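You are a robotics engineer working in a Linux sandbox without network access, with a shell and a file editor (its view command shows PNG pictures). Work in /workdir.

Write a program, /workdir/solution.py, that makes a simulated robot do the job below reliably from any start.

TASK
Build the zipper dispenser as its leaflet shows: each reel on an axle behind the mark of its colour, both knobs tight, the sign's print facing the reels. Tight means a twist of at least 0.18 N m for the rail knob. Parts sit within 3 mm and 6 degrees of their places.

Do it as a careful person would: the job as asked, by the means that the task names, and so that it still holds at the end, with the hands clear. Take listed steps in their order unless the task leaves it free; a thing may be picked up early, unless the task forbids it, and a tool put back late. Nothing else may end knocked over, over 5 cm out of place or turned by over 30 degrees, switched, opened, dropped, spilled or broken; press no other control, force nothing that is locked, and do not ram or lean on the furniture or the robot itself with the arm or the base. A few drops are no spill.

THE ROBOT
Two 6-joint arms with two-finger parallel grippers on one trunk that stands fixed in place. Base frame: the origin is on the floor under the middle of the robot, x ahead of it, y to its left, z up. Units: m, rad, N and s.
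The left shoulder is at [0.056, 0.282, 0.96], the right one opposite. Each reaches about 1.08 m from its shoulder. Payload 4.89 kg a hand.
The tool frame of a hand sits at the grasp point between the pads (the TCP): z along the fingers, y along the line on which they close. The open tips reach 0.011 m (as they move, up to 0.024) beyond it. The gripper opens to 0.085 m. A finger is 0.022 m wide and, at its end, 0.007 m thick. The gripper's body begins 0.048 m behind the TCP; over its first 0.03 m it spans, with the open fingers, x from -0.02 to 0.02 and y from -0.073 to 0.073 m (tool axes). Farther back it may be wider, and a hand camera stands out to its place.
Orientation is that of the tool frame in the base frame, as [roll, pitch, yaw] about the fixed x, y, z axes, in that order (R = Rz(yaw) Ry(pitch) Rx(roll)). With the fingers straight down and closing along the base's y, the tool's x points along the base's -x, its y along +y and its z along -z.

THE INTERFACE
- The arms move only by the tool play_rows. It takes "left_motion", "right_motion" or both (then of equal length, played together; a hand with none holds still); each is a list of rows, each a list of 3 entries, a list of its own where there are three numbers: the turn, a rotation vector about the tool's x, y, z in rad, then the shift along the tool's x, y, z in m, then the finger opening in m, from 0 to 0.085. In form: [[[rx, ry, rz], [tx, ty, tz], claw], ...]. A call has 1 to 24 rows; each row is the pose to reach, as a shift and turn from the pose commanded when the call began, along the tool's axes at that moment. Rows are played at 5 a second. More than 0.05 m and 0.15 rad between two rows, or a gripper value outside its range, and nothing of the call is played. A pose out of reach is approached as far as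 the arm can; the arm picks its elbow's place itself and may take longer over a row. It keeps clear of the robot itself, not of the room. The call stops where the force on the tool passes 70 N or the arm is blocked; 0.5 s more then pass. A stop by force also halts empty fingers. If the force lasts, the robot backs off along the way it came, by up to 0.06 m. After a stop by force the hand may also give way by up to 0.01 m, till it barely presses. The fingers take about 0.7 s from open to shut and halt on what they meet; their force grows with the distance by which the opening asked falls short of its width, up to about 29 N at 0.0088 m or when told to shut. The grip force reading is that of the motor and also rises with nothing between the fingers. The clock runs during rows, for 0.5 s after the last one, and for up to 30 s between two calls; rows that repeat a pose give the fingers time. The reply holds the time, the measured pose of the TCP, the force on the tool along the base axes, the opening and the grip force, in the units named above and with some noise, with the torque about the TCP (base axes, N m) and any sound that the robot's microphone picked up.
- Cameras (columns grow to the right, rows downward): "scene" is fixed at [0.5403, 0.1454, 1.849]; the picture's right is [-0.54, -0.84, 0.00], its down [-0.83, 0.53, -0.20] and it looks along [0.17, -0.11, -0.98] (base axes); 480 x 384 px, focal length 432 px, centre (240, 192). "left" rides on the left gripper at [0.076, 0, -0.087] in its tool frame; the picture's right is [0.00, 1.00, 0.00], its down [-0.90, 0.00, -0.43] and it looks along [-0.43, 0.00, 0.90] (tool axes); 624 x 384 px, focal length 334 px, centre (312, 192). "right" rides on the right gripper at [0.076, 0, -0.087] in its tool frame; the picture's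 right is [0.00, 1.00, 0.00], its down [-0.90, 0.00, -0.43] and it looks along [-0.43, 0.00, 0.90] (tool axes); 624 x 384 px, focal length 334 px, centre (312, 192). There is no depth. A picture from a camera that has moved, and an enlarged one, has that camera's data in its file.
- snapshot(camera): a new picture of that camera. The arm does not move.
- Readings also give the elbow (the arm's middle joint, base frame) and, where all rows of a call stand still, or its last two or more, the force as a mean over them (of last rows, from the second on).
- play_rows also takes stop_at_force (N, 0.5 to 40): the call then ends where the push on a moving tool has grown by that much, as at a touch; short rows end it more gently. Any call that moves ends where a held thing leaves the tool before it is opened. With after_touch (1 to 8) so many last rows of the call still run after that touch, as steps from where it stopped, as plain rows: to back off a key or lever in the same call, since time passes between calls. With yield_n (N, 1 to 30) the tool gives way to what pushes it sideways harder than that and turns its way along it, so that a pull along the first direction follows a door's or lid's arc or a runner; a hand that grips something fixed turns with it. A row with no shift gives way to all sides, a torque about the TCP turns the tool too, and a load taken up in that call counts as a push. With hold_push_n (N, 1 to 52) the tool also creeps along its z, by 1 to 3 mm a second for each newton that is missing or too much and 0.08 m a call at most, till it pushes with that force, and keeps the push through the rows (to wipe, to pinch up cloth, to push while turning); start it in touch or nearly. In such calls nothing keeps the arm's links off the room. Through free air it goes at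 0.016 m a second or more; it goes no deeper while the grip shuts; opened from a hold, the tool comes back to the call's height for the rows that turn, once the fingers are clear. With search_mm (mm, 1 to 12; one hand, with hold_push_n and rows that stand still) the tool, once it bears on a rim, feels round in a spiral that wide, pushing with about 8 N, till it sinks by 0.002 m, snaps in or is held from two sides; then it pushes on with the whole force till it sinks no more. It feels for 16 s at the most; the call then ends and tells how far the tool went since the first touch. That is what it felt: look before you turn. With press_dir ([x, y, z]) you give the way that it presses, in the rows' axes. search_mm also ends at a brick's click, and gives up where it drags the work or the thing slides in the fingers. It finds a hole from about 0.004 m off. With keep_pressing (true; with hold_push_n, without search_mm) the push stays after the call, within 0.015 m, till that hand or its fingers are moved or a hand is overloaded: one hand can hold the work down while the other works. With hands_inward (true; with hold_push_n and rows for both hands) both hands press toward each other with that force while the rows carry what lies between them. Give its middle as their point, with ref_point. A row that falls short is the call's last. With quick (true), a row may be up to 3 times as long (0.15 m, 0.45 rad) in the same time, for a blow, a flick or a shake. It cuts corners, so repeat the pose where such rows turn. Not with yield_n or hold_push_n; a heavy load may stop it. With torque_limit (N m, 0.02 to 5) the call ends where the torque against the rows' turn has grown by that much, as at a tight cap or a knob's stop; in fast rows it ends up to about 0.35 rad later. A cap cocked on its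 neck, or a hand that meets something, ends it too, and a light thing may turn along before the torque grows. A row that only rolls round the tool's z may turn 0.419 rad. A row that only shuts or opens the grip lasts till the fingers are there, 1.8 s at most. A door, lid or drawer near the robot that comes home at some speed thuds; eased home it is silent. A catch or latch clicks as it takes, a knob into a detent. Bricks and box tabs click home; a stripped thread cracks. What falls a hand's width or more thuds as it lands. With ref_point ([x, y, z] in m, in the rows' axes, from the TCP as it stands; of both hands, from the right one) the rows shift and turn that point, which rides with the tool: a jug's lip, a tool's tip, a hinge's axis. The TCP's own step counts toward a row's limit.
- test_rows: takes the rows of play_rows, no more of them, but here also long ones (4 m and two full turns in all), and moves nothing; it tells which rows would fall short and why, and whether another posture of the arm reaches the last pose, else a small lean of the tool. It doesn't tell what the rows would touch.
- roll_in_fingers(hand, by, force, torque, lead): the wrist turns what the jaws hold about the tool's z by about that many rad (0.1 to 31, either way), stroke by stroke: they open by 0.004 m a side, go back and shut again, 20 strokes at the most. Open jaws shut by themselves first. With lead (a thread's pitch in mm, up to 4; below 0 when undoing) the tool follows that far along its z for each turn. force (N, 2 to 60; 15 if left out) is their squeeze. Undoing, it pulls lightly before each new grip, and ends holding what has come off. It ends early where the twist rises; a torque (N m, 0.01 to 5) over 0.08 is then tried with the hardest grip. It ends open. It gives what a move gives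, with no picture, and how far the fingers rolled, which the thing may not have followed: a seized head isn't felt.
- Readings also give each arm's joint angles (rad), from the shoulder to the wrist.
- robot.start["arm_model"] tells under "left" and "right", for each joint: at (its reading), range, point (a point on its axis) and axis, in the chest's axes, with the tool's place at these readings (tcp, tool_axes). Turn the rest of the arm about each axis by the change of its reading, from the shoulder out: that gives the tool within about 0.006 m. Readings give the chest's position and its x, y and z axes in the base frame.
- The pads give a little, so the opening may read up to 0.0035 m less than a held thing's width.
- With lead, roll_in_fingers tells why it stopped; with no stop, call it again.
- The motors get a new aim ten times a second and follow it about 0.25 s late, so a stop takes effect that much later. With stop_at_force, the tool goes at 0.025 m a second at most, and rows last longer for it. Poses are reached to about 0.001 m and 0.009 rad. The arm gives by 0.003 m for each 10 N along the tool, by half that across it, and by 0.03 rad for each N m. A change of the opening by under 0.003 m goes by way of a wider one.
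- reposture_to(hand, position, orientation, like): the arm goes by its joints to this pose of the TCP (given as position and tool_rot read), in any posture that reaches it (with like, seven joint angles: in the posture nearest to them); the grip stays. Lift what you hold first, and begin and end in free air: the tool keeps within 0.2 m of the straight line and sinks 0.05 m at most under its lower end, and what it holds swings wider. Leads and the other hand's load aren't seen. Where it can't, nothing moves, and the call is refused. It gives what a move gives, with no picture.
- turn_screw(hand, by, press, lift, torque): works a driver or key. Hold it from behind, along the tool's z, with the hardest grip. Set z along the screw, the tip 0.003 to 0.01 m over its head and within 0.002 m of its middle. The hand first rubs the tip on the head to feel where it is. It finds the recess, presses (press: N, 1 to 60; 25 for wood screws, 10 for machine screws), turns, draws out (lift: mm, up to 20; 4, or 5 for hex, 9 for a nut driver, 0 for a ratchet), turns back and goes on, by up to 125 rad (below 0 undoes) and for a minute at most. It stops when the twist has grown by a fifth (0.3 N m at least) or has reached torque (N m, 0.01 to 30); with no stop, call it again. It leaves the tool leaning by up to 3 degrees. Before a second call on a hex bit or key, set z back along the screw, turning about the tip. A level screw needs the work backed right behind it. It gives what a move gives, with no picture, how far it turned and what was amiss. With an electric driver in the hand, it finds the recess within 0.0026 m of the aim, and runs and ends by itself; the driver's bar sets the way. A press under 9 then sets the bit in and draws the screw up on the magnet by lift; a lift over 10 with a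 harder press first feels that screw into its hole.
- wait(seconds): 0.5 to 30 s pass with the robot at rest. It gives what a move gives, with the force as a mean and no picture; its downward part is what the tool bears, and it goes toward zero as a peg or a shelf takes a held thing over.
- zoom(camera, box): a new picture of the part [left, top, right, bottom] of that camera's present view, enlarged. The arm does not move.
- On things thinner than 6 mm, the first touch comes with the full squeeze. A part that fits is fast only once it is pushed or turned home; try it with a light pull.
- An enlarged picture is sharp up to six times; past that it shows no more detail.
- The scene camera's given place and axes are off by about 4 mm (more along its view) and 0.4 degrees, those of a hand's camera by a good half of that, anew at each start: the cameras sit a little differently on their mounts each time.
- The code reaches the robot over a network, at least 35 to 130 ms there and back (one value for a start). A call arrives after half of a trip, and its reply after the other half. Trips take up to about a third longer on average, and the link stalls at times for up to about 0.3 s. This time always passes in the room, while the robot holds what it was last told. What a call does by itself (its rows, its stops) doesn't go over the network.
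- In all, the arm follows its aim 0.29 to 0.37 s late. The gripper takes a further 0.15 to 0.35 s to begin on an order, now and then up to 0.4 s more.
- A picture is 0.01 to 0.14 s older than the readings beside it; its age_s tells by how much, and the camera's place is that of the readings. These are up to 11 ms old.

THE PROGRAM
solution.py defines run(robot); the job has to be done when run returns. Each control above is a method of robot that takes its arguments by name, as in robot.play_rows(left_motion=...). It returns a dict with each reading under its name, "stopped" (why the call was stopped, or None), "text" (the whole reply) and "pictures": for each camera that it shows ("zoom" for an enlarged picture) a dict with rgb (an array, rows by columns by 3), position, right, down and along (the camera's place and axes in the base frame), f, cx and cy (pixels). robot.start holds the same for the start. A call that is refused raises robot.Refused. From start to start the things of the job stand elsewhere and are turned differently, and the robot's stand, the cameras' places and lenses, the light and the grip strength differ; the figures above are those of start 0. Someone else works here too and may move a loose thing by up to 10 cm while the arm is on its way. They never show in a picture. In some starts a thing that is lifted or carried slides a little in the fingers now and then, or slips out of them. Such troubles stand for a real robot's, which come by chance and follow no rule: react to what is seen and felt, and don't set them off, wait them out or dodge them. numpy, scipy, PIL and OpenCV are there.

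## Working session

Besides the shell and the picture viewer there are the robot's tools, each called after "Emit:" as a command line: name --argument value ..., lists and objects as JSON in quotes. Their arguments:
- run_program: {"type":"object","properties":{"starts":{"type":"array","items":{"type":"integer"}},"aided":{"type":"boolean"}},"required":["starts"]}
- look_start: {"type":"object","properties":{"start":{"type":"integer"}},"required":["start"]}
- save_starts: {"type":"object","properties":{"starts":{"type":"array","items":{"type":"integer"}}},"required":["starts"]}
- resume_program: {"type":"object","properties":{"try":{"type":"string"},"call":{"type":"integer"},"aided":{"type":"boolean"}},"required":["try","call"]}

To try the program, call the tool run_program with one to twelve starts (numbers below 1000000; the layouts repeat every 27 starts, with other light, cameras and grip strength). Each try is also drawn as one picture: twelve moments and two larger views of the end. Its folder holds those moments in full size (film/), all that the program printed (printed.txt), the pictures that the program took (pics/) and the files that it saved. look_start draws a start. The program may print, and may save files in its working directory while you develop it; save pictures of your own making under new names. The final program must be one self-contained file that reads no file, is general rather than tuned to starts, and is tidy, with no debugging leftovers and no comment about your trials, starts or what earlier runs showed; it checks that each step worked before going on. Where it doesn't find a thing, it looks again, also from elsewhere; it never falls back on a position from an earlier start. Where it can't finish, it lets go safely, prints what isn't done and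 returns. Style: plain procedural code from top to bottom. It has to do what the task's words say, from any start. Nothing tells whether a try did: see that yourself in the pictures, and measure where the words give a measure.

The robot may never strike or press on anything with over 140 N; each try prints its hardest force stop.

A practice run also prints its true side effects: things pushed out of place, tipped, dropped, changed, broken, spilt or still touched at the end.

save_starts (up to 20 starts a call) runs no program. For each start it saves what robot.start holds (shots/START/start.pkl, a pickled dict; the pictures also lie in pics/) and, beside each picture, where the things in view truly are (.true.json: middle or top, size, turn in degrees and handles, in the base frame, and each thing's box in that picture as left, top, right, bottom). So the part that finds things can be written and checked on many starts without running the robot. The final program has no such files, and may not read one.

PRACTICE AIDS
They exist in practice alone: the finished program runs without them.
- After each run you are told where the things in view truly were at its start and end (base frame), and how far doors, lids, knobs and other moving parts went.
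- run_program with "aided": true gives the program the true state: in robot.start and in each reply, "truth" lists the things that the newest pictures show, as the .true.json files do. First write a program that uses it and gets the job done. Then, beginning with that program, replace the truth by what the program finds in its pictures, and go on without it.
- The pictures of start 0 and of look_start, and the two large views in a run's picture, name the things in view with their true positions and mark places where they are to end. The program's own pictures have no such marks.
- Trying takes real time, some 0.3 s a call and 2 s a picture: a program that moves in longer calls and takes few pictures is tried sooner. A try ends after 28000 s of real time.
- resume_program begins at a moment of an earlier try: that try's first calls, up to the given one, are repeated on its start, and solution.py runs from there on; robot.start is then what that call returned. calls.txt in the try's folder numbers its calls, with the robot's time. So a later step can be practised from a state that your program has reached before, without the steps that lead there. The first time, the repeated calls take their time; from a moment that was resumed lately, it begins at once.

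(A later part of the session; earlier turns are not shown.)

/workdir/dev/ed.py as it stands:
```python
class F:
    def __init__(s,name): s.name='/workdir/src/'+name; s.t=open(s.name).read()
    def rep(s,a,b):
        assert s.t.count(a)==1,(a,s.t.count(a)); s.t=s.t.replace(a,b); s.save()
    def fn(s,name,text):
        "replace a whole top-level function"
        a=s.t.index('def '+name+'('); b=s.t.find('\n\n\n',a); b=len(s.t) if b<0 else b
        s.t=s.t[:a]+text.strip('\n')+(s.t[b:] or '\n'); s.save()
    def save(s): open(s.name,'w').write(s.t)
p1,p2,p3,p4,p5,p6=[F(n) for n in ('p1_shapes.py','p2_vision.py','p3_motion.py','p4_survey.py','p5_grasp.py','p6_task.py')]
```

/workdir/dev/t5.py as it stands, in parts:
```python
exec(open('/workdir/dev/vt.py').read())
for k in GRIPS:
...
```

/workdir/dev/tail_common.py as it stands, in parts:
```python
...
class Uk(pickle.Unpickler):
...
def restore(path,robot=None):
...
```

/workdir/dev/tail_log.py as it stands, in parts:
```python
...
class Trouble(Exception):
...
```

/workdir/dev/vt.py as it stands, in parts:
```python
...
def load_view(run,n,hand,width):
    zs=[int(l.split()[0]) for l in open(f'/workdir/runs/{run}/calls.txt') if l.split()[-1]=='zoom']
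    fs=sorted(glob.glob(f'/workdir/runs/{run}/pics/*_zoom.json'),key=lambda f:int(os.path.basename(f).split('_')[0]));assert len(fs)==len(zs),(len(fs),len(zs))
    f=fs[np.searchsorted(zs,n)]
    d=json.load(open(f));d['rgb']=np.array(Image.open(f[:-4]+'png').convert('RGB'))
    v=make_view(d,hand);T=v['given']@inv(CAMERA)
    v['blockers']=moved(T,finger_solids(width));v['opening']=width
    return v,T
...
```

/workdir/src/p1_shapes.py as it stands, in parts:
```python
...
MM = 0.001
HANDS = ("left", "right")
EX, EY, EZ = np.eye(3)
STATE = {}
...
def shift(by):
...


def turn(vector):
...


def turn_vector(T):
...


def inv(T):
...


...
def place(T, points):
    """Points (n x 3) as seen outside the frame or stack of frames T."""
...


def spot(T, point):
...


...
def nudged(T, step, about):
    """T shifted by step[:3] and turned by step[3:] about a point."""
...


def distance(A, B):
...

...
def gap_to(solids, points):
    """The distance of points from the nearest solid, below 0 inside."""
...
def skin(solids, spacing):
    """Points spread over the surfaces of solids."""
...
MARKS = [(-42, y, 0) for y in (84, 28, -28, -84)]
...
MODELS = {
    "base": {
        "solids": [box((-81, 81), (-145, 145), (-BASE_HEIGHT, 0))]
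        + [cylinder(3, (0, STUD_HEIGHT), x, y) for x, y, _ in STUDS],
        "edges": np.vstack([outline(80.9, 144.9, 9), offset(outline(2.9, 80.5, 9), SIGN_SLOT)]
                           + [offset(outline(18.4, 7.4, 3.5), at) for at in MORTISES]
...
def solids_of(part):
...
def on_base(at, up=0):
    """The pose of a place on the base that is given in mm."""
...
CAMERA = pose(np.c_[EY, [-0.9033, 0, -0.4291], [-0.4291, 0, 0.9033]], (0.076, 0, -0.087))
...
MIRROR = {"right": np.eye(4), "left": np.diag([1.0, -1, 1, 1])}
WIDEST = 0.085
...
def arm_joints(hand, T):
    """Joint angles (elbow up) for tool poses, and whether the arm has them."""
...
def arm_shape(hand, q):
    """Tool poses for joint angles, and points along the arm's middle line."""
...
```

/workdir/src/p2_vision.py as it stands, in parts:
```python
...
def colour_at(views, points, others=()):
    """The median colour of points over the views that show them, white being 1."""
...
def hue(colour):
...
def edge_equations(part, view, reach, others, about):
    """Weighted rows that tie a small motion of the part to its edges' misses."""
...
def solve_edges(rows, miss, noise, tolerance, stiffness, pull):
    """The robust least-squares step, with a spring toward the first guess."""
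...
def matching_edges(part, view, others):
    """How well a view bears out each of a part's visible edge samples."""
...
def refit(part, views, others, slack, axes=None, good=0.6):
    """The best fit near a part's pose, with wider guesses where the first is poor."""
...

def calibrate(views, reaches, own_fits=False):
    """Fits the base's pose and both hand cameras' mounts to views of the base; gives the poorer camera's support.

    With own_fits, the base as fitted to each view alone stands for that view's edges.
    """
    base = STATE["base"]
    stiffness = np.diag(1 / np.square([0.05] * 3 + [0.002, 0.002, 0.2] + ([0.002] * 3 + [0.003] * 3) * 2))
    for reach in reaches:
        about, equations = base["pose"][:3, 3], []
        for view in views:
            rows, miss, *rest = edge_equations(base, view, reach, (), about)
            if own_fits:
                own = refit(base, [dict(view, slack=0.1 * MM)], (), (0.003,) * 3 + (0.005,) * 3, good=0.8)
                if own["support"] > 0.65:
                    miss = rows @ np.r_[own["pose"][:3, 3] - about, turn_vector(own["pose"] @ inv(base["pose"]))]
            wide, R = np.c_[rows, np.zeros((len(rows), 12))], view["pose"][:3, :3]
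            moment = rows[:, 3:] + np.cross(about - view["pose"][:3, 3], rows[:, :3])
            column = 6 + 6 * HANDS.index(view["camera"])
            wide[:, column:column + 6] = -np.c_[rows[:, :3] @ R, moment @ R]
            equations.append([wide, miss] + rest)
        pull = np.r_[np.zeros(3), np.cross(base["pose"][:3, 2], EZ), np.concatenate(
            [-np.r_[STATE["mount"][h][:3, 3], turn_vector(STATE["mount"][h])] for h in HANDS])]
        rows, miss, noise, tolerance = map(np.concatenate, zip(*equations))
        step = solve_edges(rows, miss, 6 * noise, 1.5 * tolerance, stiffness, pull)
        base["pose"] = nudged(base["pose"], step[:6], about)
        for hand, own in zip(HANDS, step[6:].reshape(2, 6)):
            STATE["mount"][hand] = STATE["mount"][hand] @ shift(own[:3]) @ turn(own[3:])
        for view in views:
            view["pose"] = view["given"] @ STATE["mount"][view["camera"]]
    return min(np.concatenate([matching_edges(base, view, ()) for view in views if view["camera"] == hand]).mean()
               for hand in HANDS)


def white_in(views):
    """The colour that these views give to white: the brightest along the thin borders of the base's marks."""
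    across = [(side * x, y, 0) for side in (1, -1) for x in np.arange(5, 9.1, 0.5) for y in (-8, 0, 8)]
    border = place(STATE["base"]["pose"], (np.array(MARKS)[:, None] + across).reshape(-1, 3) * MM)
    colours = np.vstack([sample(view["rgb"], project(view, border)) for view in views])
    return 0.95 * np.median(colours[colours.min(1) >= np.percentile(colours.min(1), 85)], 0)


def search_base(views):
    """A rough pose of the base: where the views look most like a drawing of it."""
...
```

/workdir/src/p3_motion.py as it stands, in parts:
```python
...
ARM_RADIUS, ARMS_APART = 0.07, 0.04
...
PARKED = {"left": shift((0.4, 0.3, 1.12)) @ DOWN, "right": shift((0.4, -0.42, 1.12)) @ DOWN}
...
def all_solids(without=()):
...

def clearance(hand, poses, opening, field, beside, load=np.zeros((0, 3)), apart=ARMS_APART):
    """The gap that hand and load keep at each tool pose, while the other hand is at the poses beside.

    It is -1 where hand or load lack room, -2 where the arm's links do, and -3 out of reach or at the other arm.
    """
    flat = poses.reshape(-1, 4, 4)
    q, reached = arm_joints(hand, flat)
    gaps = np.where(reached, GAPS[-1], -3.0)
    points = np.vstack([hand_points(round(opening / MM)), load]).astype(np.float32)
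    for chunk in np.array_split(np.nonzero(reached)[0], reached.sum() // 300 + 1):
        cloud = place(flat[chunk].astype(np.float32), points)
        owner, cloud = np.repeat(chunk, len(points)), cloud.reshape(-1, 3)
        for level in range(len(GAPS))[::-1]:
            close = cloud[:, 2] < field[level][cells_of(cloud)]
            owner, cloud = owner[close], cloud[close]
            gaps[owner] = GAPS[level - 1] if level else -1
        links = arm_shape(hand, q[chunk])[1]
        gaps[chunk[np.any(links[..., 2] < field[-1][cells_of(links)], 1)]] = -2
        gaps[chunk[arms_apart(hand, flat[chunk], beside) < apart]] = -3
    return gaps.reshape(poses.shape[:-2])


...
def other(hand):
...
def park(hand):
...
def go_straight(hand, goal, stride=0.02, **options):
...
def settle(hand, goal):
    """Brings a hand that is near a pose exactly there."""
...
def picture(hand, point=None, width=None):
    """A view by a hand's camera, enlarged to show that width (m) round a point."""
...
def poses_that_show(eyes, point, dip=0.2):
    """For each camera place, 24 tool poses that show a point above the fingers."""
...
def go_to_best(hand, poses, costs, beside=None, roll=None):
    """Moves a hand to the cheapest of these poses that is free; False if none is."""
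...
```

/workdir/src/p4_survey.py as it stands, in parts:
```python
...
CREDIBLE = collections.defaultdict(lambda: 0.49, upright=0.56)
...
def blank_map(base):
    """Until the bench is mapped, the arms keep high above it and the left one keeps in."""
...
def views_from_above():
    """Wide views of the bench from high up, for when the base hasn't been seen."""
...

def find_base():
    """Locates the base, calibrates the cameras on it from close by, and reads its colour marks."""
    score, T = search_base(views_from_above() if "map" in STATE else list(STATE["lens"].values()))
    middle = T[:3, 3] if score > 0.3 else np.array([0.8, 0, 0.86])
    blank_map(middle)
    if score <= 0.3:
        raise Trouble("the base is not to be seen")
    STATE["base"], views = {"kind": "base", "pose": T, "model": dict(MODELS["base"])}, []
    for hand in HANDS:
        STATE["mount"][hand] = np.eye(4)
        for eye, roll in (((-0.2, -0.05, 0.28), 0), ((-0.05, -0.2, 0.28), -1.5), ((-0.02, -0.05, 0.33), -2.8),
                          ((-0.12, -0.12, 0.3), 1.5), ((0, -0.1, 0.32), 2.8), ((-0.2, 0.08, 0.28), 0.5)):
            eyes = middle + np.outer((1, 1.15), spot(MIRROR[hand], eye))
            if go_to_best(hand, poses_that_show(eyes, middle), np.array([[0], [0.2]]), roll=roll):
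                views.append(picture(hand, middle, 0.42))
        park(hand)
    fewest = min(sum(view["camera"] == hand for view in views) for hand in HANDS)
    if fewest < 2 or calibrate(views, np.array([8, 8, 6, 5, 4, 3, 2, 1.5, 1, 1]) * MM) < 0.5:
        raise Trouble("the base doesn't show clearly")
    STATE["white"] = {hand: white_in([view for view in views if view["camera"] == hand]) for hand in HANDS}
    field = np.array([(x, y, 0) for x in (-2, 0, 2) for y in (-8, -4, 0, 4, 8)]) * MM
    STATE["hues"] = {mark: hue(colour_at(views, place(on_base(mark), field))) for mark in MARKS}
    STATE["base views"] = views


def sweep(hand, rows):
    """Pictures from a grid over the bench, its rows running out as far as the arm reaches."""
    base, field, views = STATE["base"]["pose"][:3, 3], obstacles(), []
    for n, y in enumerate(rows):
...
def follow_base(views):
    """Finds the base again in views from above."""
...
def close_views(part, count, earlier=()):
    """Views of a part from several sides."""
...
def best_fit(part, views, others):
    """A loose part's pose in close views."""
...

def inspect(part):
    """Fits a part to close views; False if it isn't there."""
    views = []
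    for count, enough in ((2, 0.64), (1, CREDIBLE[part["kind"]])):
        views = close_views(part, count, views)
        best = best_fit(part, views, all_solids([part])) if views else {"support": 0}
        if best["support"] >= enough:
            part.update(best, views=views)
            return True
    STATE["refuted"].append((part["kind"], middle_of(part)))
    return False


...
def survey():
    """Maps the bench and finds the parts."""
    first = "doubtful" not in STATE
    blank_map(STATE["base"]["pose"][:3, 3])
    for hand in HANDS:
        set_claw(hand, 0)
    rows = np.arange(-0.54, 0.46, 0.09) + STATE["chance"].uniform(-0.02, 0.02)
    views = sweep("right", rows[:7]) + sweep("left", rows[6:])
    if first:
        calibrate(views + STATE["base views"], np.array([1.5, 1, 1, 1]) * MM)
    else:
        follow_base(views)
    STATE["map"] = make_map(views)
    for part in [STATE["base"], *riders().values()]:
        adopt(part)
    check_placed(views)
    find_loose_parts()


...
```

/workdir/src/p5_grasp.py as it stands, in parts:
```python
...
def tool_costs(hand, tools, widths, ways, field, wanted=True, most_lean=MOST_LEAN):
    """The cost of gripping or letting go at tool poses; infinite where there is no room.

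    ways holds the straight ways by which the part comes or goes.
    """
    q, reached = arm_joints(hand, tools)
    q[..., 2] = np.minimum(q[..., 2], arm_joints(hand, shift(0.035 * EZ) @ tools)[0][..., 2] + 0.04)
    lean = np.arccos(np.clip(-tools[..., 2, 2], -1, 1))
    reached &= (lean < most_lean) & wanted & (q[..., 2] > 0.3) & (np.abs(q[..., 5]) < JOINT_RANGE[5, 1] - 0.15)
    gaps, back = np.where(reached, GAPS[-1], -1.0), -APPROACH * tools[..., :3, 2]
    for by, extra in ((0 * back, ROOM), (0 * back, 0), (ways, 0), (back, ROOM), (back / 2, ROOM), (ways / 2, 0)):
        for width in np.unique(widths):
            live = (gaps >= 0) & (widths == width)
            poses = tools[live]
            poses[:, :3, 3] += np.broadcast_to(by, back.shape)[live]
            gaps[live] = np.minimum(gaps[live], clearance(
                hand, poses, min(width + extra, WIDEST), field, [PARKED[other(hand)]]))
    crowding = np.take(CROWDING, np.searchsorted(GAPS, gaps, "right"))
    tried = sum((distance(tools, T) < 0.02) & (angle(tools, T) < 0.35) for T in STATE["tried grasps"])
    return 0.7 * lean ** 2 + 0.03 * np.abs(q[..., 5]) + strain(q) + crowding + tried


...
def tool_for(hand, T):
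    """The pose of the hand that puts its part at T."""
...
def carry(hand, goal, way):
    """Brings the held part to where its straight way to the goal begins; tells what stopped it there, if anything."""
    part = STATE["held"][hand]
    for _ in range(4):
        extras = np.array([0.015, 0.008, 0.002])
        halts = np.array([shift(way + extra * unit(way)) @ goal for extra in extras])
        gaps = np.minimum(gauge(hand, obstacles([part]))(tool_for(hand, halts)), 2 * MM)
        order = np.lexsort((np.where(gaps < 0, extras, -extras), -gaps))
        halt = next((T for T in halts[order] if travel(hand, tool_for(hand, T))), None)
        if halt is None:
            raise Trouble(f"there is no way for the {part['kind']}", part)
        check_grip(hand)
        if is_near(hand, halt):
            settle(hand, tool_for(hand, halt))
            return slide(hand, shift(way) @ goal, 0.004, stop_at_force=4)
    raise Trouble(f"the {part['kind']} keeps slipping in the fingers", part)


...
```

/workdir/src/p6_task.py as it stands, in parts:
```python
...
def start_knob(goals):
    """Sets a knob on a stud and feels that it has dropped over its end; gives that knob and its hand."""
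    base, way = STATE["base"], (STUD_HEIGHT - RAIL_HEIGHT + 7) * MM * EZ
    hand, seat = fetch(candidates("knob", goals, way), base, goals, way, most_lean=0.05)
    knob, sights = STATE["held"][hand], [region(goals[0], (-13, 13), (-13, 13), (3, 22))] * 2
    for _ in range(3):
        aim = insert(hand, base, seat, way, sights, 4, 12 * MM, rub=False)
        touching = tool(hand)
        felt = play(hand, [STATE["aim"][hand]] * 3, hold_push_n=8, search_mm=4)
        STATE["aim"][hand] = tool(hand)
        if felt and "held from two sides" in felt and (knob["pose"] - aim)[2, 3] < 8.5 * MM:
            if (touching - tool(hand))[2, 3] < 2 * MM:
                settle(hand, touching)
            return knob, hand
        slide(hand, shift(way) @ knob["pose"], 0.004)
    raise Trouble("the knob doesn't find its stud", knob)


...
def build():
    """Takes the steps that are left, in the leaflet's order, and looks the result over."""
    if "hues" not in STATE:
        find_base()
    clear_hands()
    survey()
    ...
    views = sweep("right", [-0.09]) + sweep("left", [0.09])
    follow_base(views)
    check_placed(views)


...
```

```bash
cd /workdir && cat > /tmp/t6.py <<'EOF'
exec(open('/workdir/dev/vt.py').read())
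os.chdir('/workdir/runs')
np.set_printoptions(precision=1)
src=open('/workdir/src/p2_vision.py').read();src=src[src.index('def calibrate'):src.index('def white_in')]
runs=sorted(glob.glob('/workdir/runs/02[5-8]_*'))
for r in runs[int(sys.argv[1])::2]:
    cks=sorted(glob.glob(r+'/ck_*'),key=lambda f:int(os.path.basename(f).split('_')[1]))
    if not cks or int(os.path.basename(cks[0]).split('_')[1])>120: continue
    for prior,k in (("[0.003, 0.003, 0.006] + [0.006] * 3",6),("[0.003, 0.003, 0.006] + [0.006] * 3",2)):
        Uk.memo_.clear();restore(cks[0])
        exec(src.replace("[0.002] * 3 + [0.003] * 3",prior).replace("6 * noise",f"{k} * noise"))
        views=STATE['base views'];t=time.time()
        def rep(): return f"{STATE['base']['pose'][:3,3]*1000} "+' '.join(f"{h[0]} {STATE['mount'][h][:3,3]*1000} {turn_vector(STATE['mount'][h])*1000} {np.concatenate([matching_edges(STATE['base'],v,()) for v in views if v['camera']==h]).mean():.2f}" for h in HANDS)
        a=calibrate(views,np.array([12,8,4])*MM,True)
        b=calibrate(views,np.array([1.5,1,1])*MM)
        print(os.path.basename(r),k,f'{a:.2f}',rep(),flush=True)
EOF
python3 /tmp/t6.py 0 > /tmp/o0 2>&1 & python3 /tmp/t6.py 1 > /tmp/o1 2>&1; wait; cat /tmp/o0 /tmp/o1
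```

```text
027_start10 6 0.95 [803.   72.6 770. ] l [ 1.5 -0.5  7.7] [-1.4  0.5  2.1] 0.94 r [ 0.6  0.9 -1.6] [-0.1  0.3 -0.7] 0.97
027_start10 2 0.95 [803.   72.6 770. ] l [ 1.7 -0.9  7.9] [-2.3 -0.5  4.5] 0.94 r [ 1.   1.2 -1.5] [ 0.9 -1.3  1.3] 0.97
027_start13 6 0.87 [802.7  72.1 771.4] l [ 1.9  0.4 -2.4] [-1.8  0.4 -0.8] 0.96 r [-0.1 -0.4 -2.8] [-1.3  0.2  0.1] 0.82
027_start13 2 0.88 [802.7  72.1 771.4] l [ 2.4  0.3 -2.5] [-2.3 -0.5 -2.7] 0.96 r [-0.6 -0.8 -2.9] [-2.5  1.9 -0.7] 0.82
027_start15 6 0.81 [851.9  22.4 771.6] l [-0.2 -2.2 -2. ] [-2.1  0.4 -0.6] 0.92 r [ 0.3  1.3 -0.2] [-0.4  0.5 -0.2] 0.78
027_start15 2 0.83 [851.9  22.4 771.6] l [-0.5 -3.2 -2. ] [-5.   1.8 -2.2] 0.94 r [0.  2.1 0. ] [ 1.8  1.6 -1.8] 0.79
027_start4 6 0.87 [802.7 -27.5 771.4] l [ 0.5 -0.8 -3.7] [ 0.6  0.8 -0.3] 0.95 r [ 1.6  1.4 -2. ] [-3.   1.9  2.3] 0.80
027_start4 2 0.88 [802.7 -27.5 771.5] l [ 0.6 -0.9 -3.7] [0.4 0.1 1.5] 0.96 r [ 1.5  1.3 -2. ] [-3.5  1.9  4.9] 0.79
028_start31 6 0.73 [803.6 -27.3 770. ] l [-0.4 -1.4  5.1] [-0.2  0.5 -1.6] 0.80 r [ 0.6 -0.8  1.3] [0.9 1.1 0.8] 0.72
028_start31 2 0.75 [803.6 -27.3 769.9] l [-0.9 -2.   5.3] [-1.8  2.5 -5.2] 0.81 r [ 0.2 -0.8  1.5] [ 0.8  2.8 -2.2] 0.73
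028_start33 6 0.88 [802.4  72.4 771.5] l [ 0.7 -0.1 -5.7] [-0.2 -0.6  1.4] 0.97 r [ 0.8  1.7 -5.1] [-2.3  0.8 -2.6] 0.84
028_start33 2 0.89 [802.4  72.4 771.5] l [ 0.9  0.1 -5.7] [ 0.1 -0.8 -0. ] 0.97 r [ 1.   1.9 -5.2] [-1.9  0.6 -4.6] 0.85
028_start43 6 0.86 [803.9  73.2 770. ] l [-1.1 -0.6  7.7] [ 1.2 -2.8  0.6] 0.85 r [ 1.3 -0.2  0.8] [ 3.6  1.9 -0.7] 0.97
028_start43 2 0.86 [803.9  73.2 770. ] l [-0.8 -0.4  8. ] [ 2.2 -4.   1.4] 0.85 r [1.4 0.4 1. ] [ 5.6  1.5 -0.1] 0.97
027_start12 6 0.66 [802.6 -27.9 771.1] l [-0.7 -0.4 -2. ] [ 0.4 -1.9 -0.9] 0.86 r [ 1.2  0.2 -0.5] [-0.7  0.4  0.1] 0.50
027_start12 2 0.66 [802.5 -27.9 771.1] l [-0.5 -0.4 -2.1] [ 0.2 -1.8 -4.1] 0.82 r [ 1.8  0.1 -0.4] [-0.8 -1.1 -0.9] 0.55
027_start14 6 0.86 [802.9  22.4 771.5] l [ 0.7 -0.7 -2.7] [ 3.1 -0.3  0.6] 0.98 r [-0.  -0.4 -2.4] [ 1.7  0.9 -1.1] 0.85
027_start14 2 0.87 [802.9  22.4 771.6] l [ 0.9 -0.1 -2.6] [ 4.8 -1.   0.6] 0.98 r [-0.2 -0.1 -2.4] [ 2.6  1.4 -1.2] 0.85
027_start16 6 0.51 [802.7  72.3 771.5] l [ 1.3 -0.3 -3.3] [-1.1  1.2  1.6] 0.49 r [ 0.9  0.6 -1.7] [-0.9  1.1 -3.5] 0.92
027_start16 2 0.57 [802.8  72.2 771.6] l [ 2.1 -1.5 -3.9] [-4.3  1.3 -7. ] 0.51 r [ 0.9  0.7 -1.7] [ -0.7   2.7 -10.2] 0.88
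028_start29 6 0.63 [803.3  72.1 771.4] l [-0.9  0.9  0.7] [-1.4  0.2  1.3] 0.98 r [-0.1 -1.6 -3.9] [ 2.1 -0.3 -1.6] 0.43
028_start29 2 0.66 [803.4  72.1 771.3] l [-1.2  0.9  0.9] [-1.1  0.8  2.4] 0.98 r [-1.2 -3.3 -4.6] [-3.2  3.9 -7.3] 0.46
028_start32 6 0.58 [803.9  72.3 771.4] l [-0.5 -2.8  2.4] [ 4.4 -4.4  0.7] 0.98 r [-0.6 -0.8  1.4] [ 0.4  0.1 -2.7] 0.49
028_start32 2 0.60 [804.   72.3 771.2] l [ 0.3 -2.8  2.6] [ 4.9 -7.   2.5] 0.98 r [-0.5 -2.   1.1] [-2.4  0.2 -8.4] 0.52
028_start34 6 0.94 [802.4 -26.8 771.3] l [ 0.3  1.  -1.9] [-1.6  2.2  1.4] 0.94 r [-2.6 -1.8 -3.5] [ 1.  -3.1 -1.3] 0.97
028_start34 2 0.95 [802.4 -26.9 771.3] l [-0.2  1.1 -1.8] [-1.2  3.3  2.6] 0.95 r [-2.5 -2.1 -3.5] [ 0.4 -3.5 -0.4] 0.97
```

```bash
cd /workdir && cat > /tmp/t7.py <<'EOF'
exec(open('/workdir/dev/vt.py').read())
os.chdir('/workdir/runs')
np.set_printoptions(precision=1)
src=open('/workdir/src/p2_vision.py').read();src=src[src.index('def calibrate'):src.index('def white_in')]
exec(src.replace("[0.002] * 3 + [0.003] * 3","[0.003, 0.003, 0.006] + [0.006] * 3").replace("6 * noise",f"4 * noise"))
for ck,h in (('028_start29/ck_43_clear_hands.pkl','right'),('028_start32/ck_43_clear_hands.pkl','right'),('027_start16/'+[f for f in os.listdir('027_start16') if f.startswith('ck_4') and 'clear' in f and len(f.split('_')[1])==2][0],'left')):
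    Uk.memo_.clear();restore('/workdir/runs/'+ck)
    views=STATE['base views'];base=STATE['base']
    def rep(): return f"{STATE['base']['pose'][:3,3]*1000} {h[0]} {STATE['mount'][h][:3,3]*1000} {turn_vector(STATE['mount'][h])*1000} "+str([round(matching_edges(base,v,()).mean(),2) for v in views if v['camera']==h])
    print(ck,rep())
    a=calibrate(views,np.array([12,8,4])*MM,True);print(a,rep())
    for v in views:
        if v['camera']==h:
            f=refit(base,[dict(v,slack=1e-5)],(),(0.004,)*3+(0.02,)*3,good=0.85)
            D=inv(v['pose'])@base['pose']@inv(f['pose'])@v['pose']
            T=v['given']@inv(CAMERA)
            print('   own',round(f['support'],2),'base shift',(f['pose']-base['pose'])[:3,3]*1000,np.array(turn_vector(f['pose']@inv(base['pose'])))*1000,'in cam',(f['pose']-base['pose'])[:3,3]@v['pose'][:3,:3]*1000,'q',arm_joints(h,T)[0])
    for r in (1.5,1,1):
        calibrate(views,np.array([r])*MM);print(r,rep())
EOF
python3 /tmp/t7.py
```

```text
028_start29/ck_43_clear_hands.pkl [803.4  72.1 771.3] r [-0.5 -2.  -1.5] [ 1.7 -0.2 -0.5] [np.float32(0.42), np.float32(0.47), np.float32(0.32), np.float32(0.52), np.float32(0.33), np.float32(0.48)]
0.64890426 [802.8  72.2 771.2] r [-0.3 -2.3 -4.5] [ 0.3  0.9 -6.8] [np.float32(0.45), np.float32(0.78), np.float32(0.52), np.float32(0.87), np.float32(0.65), np.float32(0.64)]
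   own 0.81 base shift [-0.7  0.4 -0.6] [ 1.7 -0.3  1.7] in cam [ 0.7 -0.7 -0. ] q [0.5 0.6 1.3 2.3 1.7 0. ]
   own 0.92 base shift [-0.4  0.3 -0.2] [1.9 9.4 0.9] in cam [0.4 0.1 0.3] q [ 0.3  0.6  1.3  2.2  1.3 -1.5]
   own 0.86 base shift [-0.9  0.3 -0.4] [ 4.  -1.8  2.1] in cam [-0.3  0.8  0.6] q [ 0.4  0.7  1.2  2.2  1.6 -2.7]
   own 0.89 base shift [-0.3 -0.1  0.2] [-3.2  4.  -0.7] in cam [-0.1 -0.1 -0.3] q [0.2 0.6 1.3 2.2 1.1 0.8]
   own 0.86 base shift [-0.6 -0.2 -0.2] [-0.1  3.1  1.9] in cam [-0.2  0.6  0.3] q [0.2 0.6 1.3 2.2 1.2 2.7]
   own 0.75 base shift [-0.2  0.4 -0.8] [-5.   2.7 -3. ] in cam [-0.2 -0.9  0.3] q [0.6 0.6 1.3 2.3 1.9 1.5]
1.5 [803.   72.2 771.4] r [-0.5 -1.9 -4.6] [ 1.3  1.1 -4.4] [np.float32(0.38), np.float32(0.58), np.float32(0.44), np.float32(0.8), np.float32(0.47), np.float32(0.45)]
1 [803.2  72.2 771.4] r [-0.2 -1.8 -4.3] [ 1.4  0.3 -3.3] [np.float32(0.25), np.float32(0.41), np.float32(0.39), np.float32(0.72), np.float32(0.39), np.float32(0.45)]
1 [803.3  72.1 771.4] r [-0.2 -2.  -4.1] [ 0.8  0.4 -3.3] [np.float32(0.22), np.float32(0.32), np.float32(0.4), np.float32(0.76), np.float32(0.35), np.float32(0.49)]
028_start32/ck_43_clear_hands.pkl [805.8  72.3 769.9] r [-0.5  0.9  1.9] [-0.2 -0.3 -0.8] [np.float32(0.64), np.float32(0.17), np.float32(0.36), np.float32(0.78), np.float32(0.22), np.float32(0.67)]
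0.58644766 [803.4  72.2 771. ] r [-0.4 -0.9  0.7] [ 1.3 -1.1 -6.5] [np.float32(0.5), np.float32(0.56), np.float32(0.53), np.float32(0.75), np.float32(0.64), np.float32(0.55)]
   own 0.96 base shift [-0.5  0.2 -0.5] [0.6 1.6 1. ] in cam [ 0.5 -0.6  0. ] q [0.5 0.6 1.3 2.3 1.7 0. ]
   own 0.97 base shift [-0.7  0.5 -0.7] [3.5 3.2 0.3] in cam [0.7 0.1 0.8] q [ 0.3  0.6  1.3  2.2  1.3 -1.5]
   own 0.95 base shift [-0.8  0.1 -0.5] [2.1 1.2 1.1] in cam [-0.   0.7  0.6] q [ 0.4  0.7  1.2  2.2  1.6 -2.7]
   own 0.96 base shift [-0.3 -0.  -0.7] [0.2 3.8 0.4] in cam [-0.5 -0.4  0.4] q [0.2 0.6 1.3 2.2 1.1 0.8]
   own 0.95 base shift [-0.6 -0.3 -0.5] [-0.1  1.6  0.9] in cam [-0.1  0.7  0.5] q [0.2 0.6 1.3 2.2 1.2 2.7]
   own 0.97 base shift [-0.4  0.3 -0.5] [0.  4.2 0.3] in cam [-0.3 -0.6 -0.1] q [0.6 0.7 1.2 2.3 1.9 1.5]
1.5 [803.5  72.2 771.1] r [-0.5 -0.9  1. ] [ 1.  -1.1 -4.3] [np.float32(0.46), np.float32(0.47), np.float32(0.48), np.float32(0.74), np.float32(0.48), np.float32(0.56)]
1 [803.8  72.3 771.2] r [-0.7 -1.2  1.3] [ 0.   0.1 -4.5] [np.float32(0.39), np.float32(0.48), np.float32(0.42), np.float32(0.61), np.float32(0.3), np.float32(0.57)]
1 [803.9  72.3 771.3] r [-0.8 -1.4  1.4] [-0.9  0.9 -5.3] [np.float32(0.4), np.float32(0.57), np.float32(0.41), np.float32(0.59), np.float32(0.29), np.float32(0.67)]
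027_start16/ck_43_clear_hands.pkl [802.8  72.4 771. ] l [ 1.1  0.4 -1.6] [0.  0.9 1.3] [np.float32(0.38), np.float32(0.39), np.float32(0.44), np.float32(0.47), np.float32(0.45), np.float32(0.52)]
0.5377453 [803.3  72.3 771.5] l [ 2.4  0.8 -3.8] [  0.3   1.7 -12.3] [np.float32(0.51), np.float32(0.43), np.float32(0.48), np.float32(0.7), np.float32(0.52), np.float32(0.59)]
   own 0.76 base shift [ 0.6 -0.1  0.2] [-1.5  4.5 -1.1] in cam [0.  0.6 0.4] q [0.3 0.4 1.6 2.4 1.6 0.1]
   own 0.91 base shift [0.8 0.1 0.8] [ 2.2  5.1 -2.1] in cam [ 0.9  0.  -0.6] q [ 0.   0.4  1.6  2.3  1.2 -1.9]
   own 0.87 base shift [0.7 0.  0.5] [ 0.7  0.  -0.9] in cam [ 0.1 -0.6 -0.6] q [ 0.2  0.4  1.5  2.3  1.5 -2.9]
   own 0.83 base shift [0.3 0.5 0.4] [-4.2  5.7 -3. ] in cam [-0.3  0.6 -0.3] q [-0.1  0.4  1.7  2.3  1.   1. ]
   own 0.91 base shift [ 0.6 -0.3  0.3] [ 0.8 -1.  -2.1] in cam [ 0.  -0.7 -0.3] q [0.  0.5 1.5 2.2 1.2 2.7]
   own 0.8 base shift [0.  0.2 0.7] [-6.   2.7 -3. ] in cam [ 0.1  0.6 -0.4] q [0.5 0.5 1.4 2.2 1.9 0.8]
1.5 [803.2  72.2 771.6] l [ 2.   0.3 -3.7] [-0.7  1.1 -5.7] [np.float32(0.62), np.float32(0.5), np.float32(0.5), np.float32(0.66), np.float32(0.45), np.float32(0.63)]
1 [802.9  72.3 771.6] l [ 1.8 -0.3 -3.8] [-1.7  0.9 -1.6] [np.float32(0.61), np.float32(0.47), np.float32(0.44), np.float32(0.54), np.float32(0.35), np.float32(0.62)]
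1 [802.7  72.3 771.5] l [ 1.6 -0.7 -3.5] [-2.2  0.9  0.2] [np.float32(0.59), np.float32(0.5), np.float32(0.49), np.float32(0.45), np.float32(0.36), np.float32(0.61)]
```

```bash
cd /workdir && cat > /tmp/e2.py <<'EOF'
exec(open('/workdir/dev/ed.py').read())
p2.fn('calibrate','''def calibrate(hand, views, base):
    """Fits a hand camera's mount to its views of the base; gives the base as that arm's readings have it.

    In the middle rounds the base is fitted to each view alone, which keeps the marks' double edges apart.
    """
    base, mount = dict(base), np.eye(4)
    stiffness = np.diag(np.array([0.05] * 3 + [0.002, 0.002, 0.2] + [0.003, 0.003, 0.006] + [0.006] * 3) ** -2)
    for count, reach in enumerate(np.array([8, 8, 6, 5, 12, 8, 4, 1.5, 1, 1]) * MM):
        about, equations = base["pose"][:3, 3], []
        for view in views:
            view["pose"] = view["given"] @ mount
            rows, miss, *rest = edge_equations(base, view, reach, (), about)
            if 4 <= count <= 6:
                own = refit(base, [dict(view, slack=0.1 * MM)], (), (0.003,) * 3 + (0.005,) * 3, good=0.75)
                if own["support"] > 0.65:
                    miss = rows @ np.r_[own["pose"][:3, 3] - about, turn_vector(own["pose"] @ inv(base["pose"]))]
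            moment, R = rows[:, 3:] + np.cross(about - view["pose"][:3, 3], rows[:, :3]), view["pose"][:3, :3]
            equations.append([np.c_[rows, -rows[:, :3] @ R, -moment @ R], miss] + rest)
        pull = np.r_[np.zeros(3), np.cross(base["pose"][:3, 2], EZ), -mount[:3, 3], -turn_vector(mount)]
        rows, miss, noise, tolerance = map(np.concatenate, zip(*equations))
        step = solve_edges(rows, miss, 4 * noise, 1.5 * tolerance, stiffness, pull)
        base["pose"], mount = nudged(base["pose"], step[:6], about), mount @ shift(step[6:9]) @ turn(step[9:])
    STATE["mount"][hand] = mount
    return dict(base, support=np.concatenate([matching_edges(base, view, ()) for view in views]).mean())
''')
EOF
python3 /tmp/e2.py
cat > /tmp/t5.py <<'EOF'
exec(open('/workdir/dev/vt.py').read())
os.chdir('/workdir/runs')
np.set_printoptions(precision=1)
runs=sorted(glob.glob('/workdir/runs/02[0-8]_*'))
for r in runs[int(sys.argv[1])::2]:
    cks=sorted(glob.glob(r+'/ck_*'),key=lambda f:int(os.path.basename(f).split('_')[1]))
    if not cks or int(os.path.basename(cks[0]).split('_')[1])>120: continue
    Uk.memo_.clear()
    try: restore(cks[0]);views=STATE['base views']
    except Exception as e: print(r,e);continue
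    for v in views: v['pose']=v['given']
    t=time.time();score,T=search_base(views);base=dict(STATE['base'],pose=T);out=f"{os.path.basename(r)} {score:.2f} {T[:3,3]*1000} {time.time()-t:.0f}s"
    for h in HANDS:
        b=calibrate(h,[v for v in views if v['camera']==h],base);m=STATE['mount'][h]
        out+=f" | {b['support']:.2f} {b['pose'][:3,3]*1000} {m[:3,3]*1000} {turn_vector(m)*1000}"
    print(out,f'{time.time()-t:.0f}s',flush=True)
EOF
python3 /tmp/t5.py 0 > /tmp/o0 2>&1 & python3 /tmp/t5.py 1 > /tmp/o1 2>&1; wait; cat /tmp/o0 /tmp/o1
```

```text
020_start1 0.51 [852. -28. 770.] 4s | 0.95 [852.5 -28.  771. ] [-1.5  1.9 -2.6] [-3.3 -1.9  1.7] | 0.97 [852.8 -27.1 770.3] [ 3.6 -2.  -1.4] [ 1.5  1.1 -1.6] 6s
020_start11 0.54 [804.  72. 770.] 4s | 0.97 [803.3  73.  771.3] [-0.7  2.6 -0. ] [-2.5 -1.3  0.1] | 0.97 [803.   72.1 770.1] [-1.  -1.4  2. ] [-1.  -1.3 -0.7] 6s
020_start7 0.57 [804. -28. 770.] 4s | 0.86 [803.  -26.7 770.6] [ 0.3 -1.9  1.1] [ 0.  -1.  -0.9] | 0.97 [803.2 -26.5 770.4] [ 0.1 -0.4 -3.5] [-0.6  2.  -0.8] 8s
020_start9 0.55 [804.  72. 770.] 4s | 0.92 [802.3  73.4 771.3] [-1.7 -0.3 -3.8] [-2.6 -1.6 -0.7] | 0.85 [803.2  73.5 769.7] [ 0.8  0.8 -0.3] [ 1.   0.7 -1.3] 11s
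027_start12 0.62 [804. -28. 770.] 4s | 0.96 [803.  -28.  771.2] [-0.9 -0.7 -2. ] [-0.5 -1.7  0.2] | 0.97 [802.1 -27.3 769.7] [ 0.2 -0.7 -0.8] [-1.6  3.1 -0.5] 6s
027_start14 0.59 [804.  24. 770.] 4s | 0.98 [802.7  22.4 771.8] [ 0.8 -0.3 -2.9] [ 3.9 -0.6  0.4] | 0.96 [803.4  23.1 769.9] [-0.  -1.2 -0.3] [ 1.8  0.7 -1.5] 6s
027_start16 0.60 [804.  72. 770.] 4s | 0.93 [803.9  72.2 771.8] [ 1.9  0.2 -3.7] [-1.4  0.2 -1.3] | 0.94 [802.9  72.7 770.3] [ 1.1  0.1 -0.5] [-0.7  0.1 -1.5] 5s
028_start29 0.54 [804.  72. 770.] 4s | 0.98 [803.5  72.  771.2] [-1.1  0.8  1.1] [-1.3  1.   0.8] | 0.90 [802.6  72.7 770.1] [-0.8 -2.1 -4. ] [ 2.3  1.2 -1.4] 5s
028_start32 0.51 [800.  72. 780.] 4s | 0.97 [804.   72.4 771.5] [-0.2 -2.6  2.4] [ 5.1 -4.9  0. ] | 0.99 [803.   72.5 770. ] [-0.8 -1.4  1. ] [ 1.  -1.2 -2.1] 5s
028_start34 0.52 [804. -28. 770.] 4s | 0.97 [802.5 -27.1 770.9] [ 0.1  0.9 -1.5] [-1.4  2.5  2.4] | 0.98 [802.6 -26.6 770.7] [-2.7 -2.4 -2.9] [ 0.4 -2.6 -2.2] 5s
020_start10 0.56 [804.  72. 770.] 4s | 0.98 [802.6  73.  771.1] [ 1.5 -0.1  6.5] [-1.7  0.3  2.8] | 0.98 [803.3  72.7 769.4] [ 1.1  0.3 -1.1] [-1.  -1.1 -1.3] 6s
020_start3 0.55 [804.  72. 770.] 4s | 0.88 [803.2  72.9 771.2] [-1.8  1.6  0.1] [-3.   0.6  2.4] | 0.98 [802.8  72.3 770.4] [ 0.6 -3.2  0.3] [-2.7  1.4 -1.1] 11s
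020_start8 0.60 [804.  72. 770.] 4s | 0.96 [802.7  71.9 771.3] [ 2.6 -1.9  0.1] [-1.5 -0.1  0.6] | 0.98 [802.3  72.8 770.4] [-3.1 -0.6  0.6] [-3.5 -5.5 -2. ] 5s
027_start10 0.57 [804.  72. 770.] 4s | 0.98 [802.5  73.  770.9] [ 1.4 -0.4  6.7] [-2.3  0.8  2.1] | 0.99 [803.1  72.4 770.3] [ 0.9  0.9 -1.8] [-0.3 -0.2 -1.7] 6s
027_start13 0.59 [804.  72. 770.] 4s | 0.99 [803.   72.  771.3] [ 2.2  0.1 -2.3] [-2.4 -0.9  1.2] | 0.98 [802.6  72.5 770.3] [-1.  -0.8 -2.2] [-1.2  2.8  1. ] 6s
027_start15 0.55 [852.  24. 770.] 4s | 0.94 [852.   22.2 771.5] [-0.1 -2.8 -1.8] [-3.4 -0.   0.9] | 0.97 [852.4  23.2 769.6] [-0.3  0.7  1.6] [ 0.4  2.  -0.3] 6s
027_start4 0.52 [804. -28. 770.] 4s | 0.99 [803.1 -27.8 771.1] [ 0.5 -1.1 -3.2] [0.4 0.4 0.5] | 0.98 [802.7 -27.  770.4] [ 1.3  1.1 -1.2] [-2.3  2.6  0.9] 6s
028_start31 0.60 [804. -28. 770.] 4s | 0.96 [803.4 -26.5 771.4] [-0.4 -1.1  4.3] [-1.1 -0.1  1.1] | 0.91 [803.1 -27.6 770. ] [ 0.4 -1.1  0.6] [-0.7  1.8 -0.1] 7s
028_start33 0.51 [804.  72. 770.] 4s | 0.97 [802.5  72.2 771.1] [ 0.9 -0.2 -5.3] [-0.1 -1.   0.4] | 0.97 [802.8  73.1 770.2] [ 1.   1.1 -3.8] [-2.2  0.1 -2.7] 5s
028_start43 0.54 [804.  72. 770.] 4s | 0.98 [803.3  74.  771.6] [-0.9  0.5  6.2] [ 2.1 -3.1  0.9] | 0.98 [803.8  73.  770.3] [1.4 0.1 0.5] [ 4.2  1.8 -1.2] 5s
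```

```bash
cd /workdir && cat > /tmp/e3.py <<'EOF'
exec(open('/workdir/dev/ed.py').read())
p4.fn('find_base','''def find_base():
    """Locates the base, calibrates the cameras on it from close by, and reads its colour marks."""
    score, T = search_base(views_from_above() if "map" in STATE else list(STATE["lens"].values()))
    middle = T[:3, 3] if score > 0.3 else np.array([0.8, 0, 0.86])
    blank_map(middle)
    if score <= 0.3:
        raise Trouble("the base is not to be seen")
    own = {hand: [] for hand in HANDS}
    for hand in HANDS:
        STATE["mount"][hand] = np.eye(4)
        for eye, roll in (((-0.2, -0.05, 0.28), 0), ((-0.05, -0.2, 0.28), -1.5), ((-0.02, -0.05, 0.33), -2.8),
                          ((-0.12, -0.12, 0.3), 1.5), ((0, -0.1, 0.32), 2.8), ((-0.2, 0.08, 0.28), 0.5)):
            eyes = middle + np.outer((1, 1.15), spot(MIRROR[hand], eye))
            if go_to_best(hand, poses_that_show(eyes, middle), np.array([[0], [0.2]]), roll=roll):
                own[hand].append(picture(hand, middle, 0.42))
        park(hand)
    if min(map(len, own.values())) < 2:
        raise Trouble("the base can't be looked at from close by")
    views = own["left"] + own["right"]
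    base = {"kind": "base", "pose": search_base(views)[1], "model": dict(MODELS["base"])}
    left, right = (calibrate(hand, own[hand], base) for hand in HANDS)
    if min(left["support"], right["support"]) < 0.6 or distance(left["pose"], right["pose"]) > 5 * MM:
        raise Trouble("the base doesn't show clearly")
    STATE["base"] = dict(base, pose=shift((right["pose"] - left["pose"])[:3, 3] / 2) @ left["pose"])
    STATE["white"] = {hand: white_in(own[hand]) for hand in HANDS}
    field = np.array([(x, y, 0) for x in (-2, 0, 2) for y in (-8, -4, 0, 4, 8)]) * MM
    STATE["hues"] = {mark: hue(colour_at(views, place(on_base(mark), field))) for mark in MARKS}
''')
p4.rep('''    first = "doubtful" not in STATE
''','')
p4.rep('''    if first:
        calibrate(views + STATE["base views"], np.array([1.5, 1, 1, 1]) * MM)
    else:
        follow_base(views)
''','''    follow_base(views)
''')
# arm margin in planning
p3.rep('''def clearance(hand, poses, opening, field, beside, load=np.zeros((0, 3)), apart=ARMS_APART):''','''def clearance(hand, poses, opening, field, beside, load=np.zeros((0, 3)), apart=ARMS_APART, spare=0):''')
p3.rep('''    It is -1 where hand or load lack room, -2 where the arm's links do, and -3 out of reach or at the other arm.
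''','''    It is -1 where hand or load lack room, -2 where the arm's links do, and -3 out of reach or at the other arm.
    The links are to keep spare room to the left, ahead and below.
''')
p3.rep('''        links = arm_shape(hand, q[chunk])[1]
''','''        links = arm_shape(hand, q[chunk])[1]
        links = np.hstack([links, links + spare * (EX + EY - EZ)])
''')
p5.rep('''                hand, poses, min(width + extra, WIDEST), field, [PARKED[other(hand)]]))''','''                hand, poses, min(width + extra, WIDEST), field, [PARKED[other(hand)]], spare=0.012))''')
p5.rep('''        if halt is None:
            raise''','''        if halt is None:
            STATE["tried grasps"].append(tool_for(hand, goal))
            raise''')
p6.rep('''                settle(hand, touching)
''','''                go_straight(hand, touching, 0.004, stop_at_force=15)
''')
p4.rep('''def inspect(part):''','''def is_buried(part):
    """Whether a fit puts much of a part inside other parts or the bench."""
    points = skin(solids_of(part), 0.005)
    depths = np.minimum(gap_to(all_solids([part]), points), points[:, 2] - STATE["map"]["bench"])
    return np.mean(depths < -3 * MM) > 0.3


def inspect(part):''')
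p4.rep('''        if best["support"] >= enough:
            part.update''','''        if best["support"] >= enough and not is_buried(best, part):
            part.update''')
p4.rep('''def is_buried(part):
    """Whether a fit puts much of a part inside other parts or the bench."""
    points = skin(solids_of(part), 0.005)
    depths = np.minimum(gap_to(all_solids([part]), points), points[:, 2] - STATE["map"]["bench"])
''','''def is_buried(part, others):
    """Whether a fit puts much of a part inside other solids or the bench."""
    points = skin(solids_of(part), 0.005)
    depths = np.minimum(gap_to(others, points), points[:, 2] - STATE["map"]["bench"])
''')
p4.rep('''    views = []
    for count, enough in ((2, 0.64), (1, CREDIBLE[part["kind"]])):
        views = close_views(part, count, views)
        best = best_fit(part, views, all_solids([part])) if views else {"support": 0}
        if best["support"] >= enough and not is_buried(best, part):''','''    views, others = [], all_solids([part])
    for count, enough in ((2, 0.64), (1, CREDIBLE[part["kind"]])):
        views = close_views(part, count, views)
        best = best_fit(part, views, others) if views else {"support": 0}
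        if best["support"] >= enough and not is_buried(best, others):''')
EOF
python3 /tmp/e3.py; sed -n '/^def gap_to/,/^def /p' src/p1_shapes.py; grep -n "calibrate\|base views" dev/tail_log.py; sed -n '/^# -* the parts/,/^# -* the hand/p' src/p1_shapes.py | head -120
```

```text
def gap_to(solids, points):
    """The distance of points from the nearest solid, below 0 inside."""
    gap = np.full(points.shape[:-1], np.inf)
    for at, half, is_round in solids:
        p = np.abs((points - at[:3, 3]) @ at[:3, :3])
        if is_round:
            p = np.stack([np.hypot(p[..., 0], p[..., 1]) - half[0], p[..., 2] - half[2]], -1)
        else:
            p = p - half
        gap = np.minimum(gap, np.linalg.norm(np.maximum(p, 0), axis=-1) + np.minimum(p.max(-1), 0))
    return gap


def skin(solids, spacing):
```

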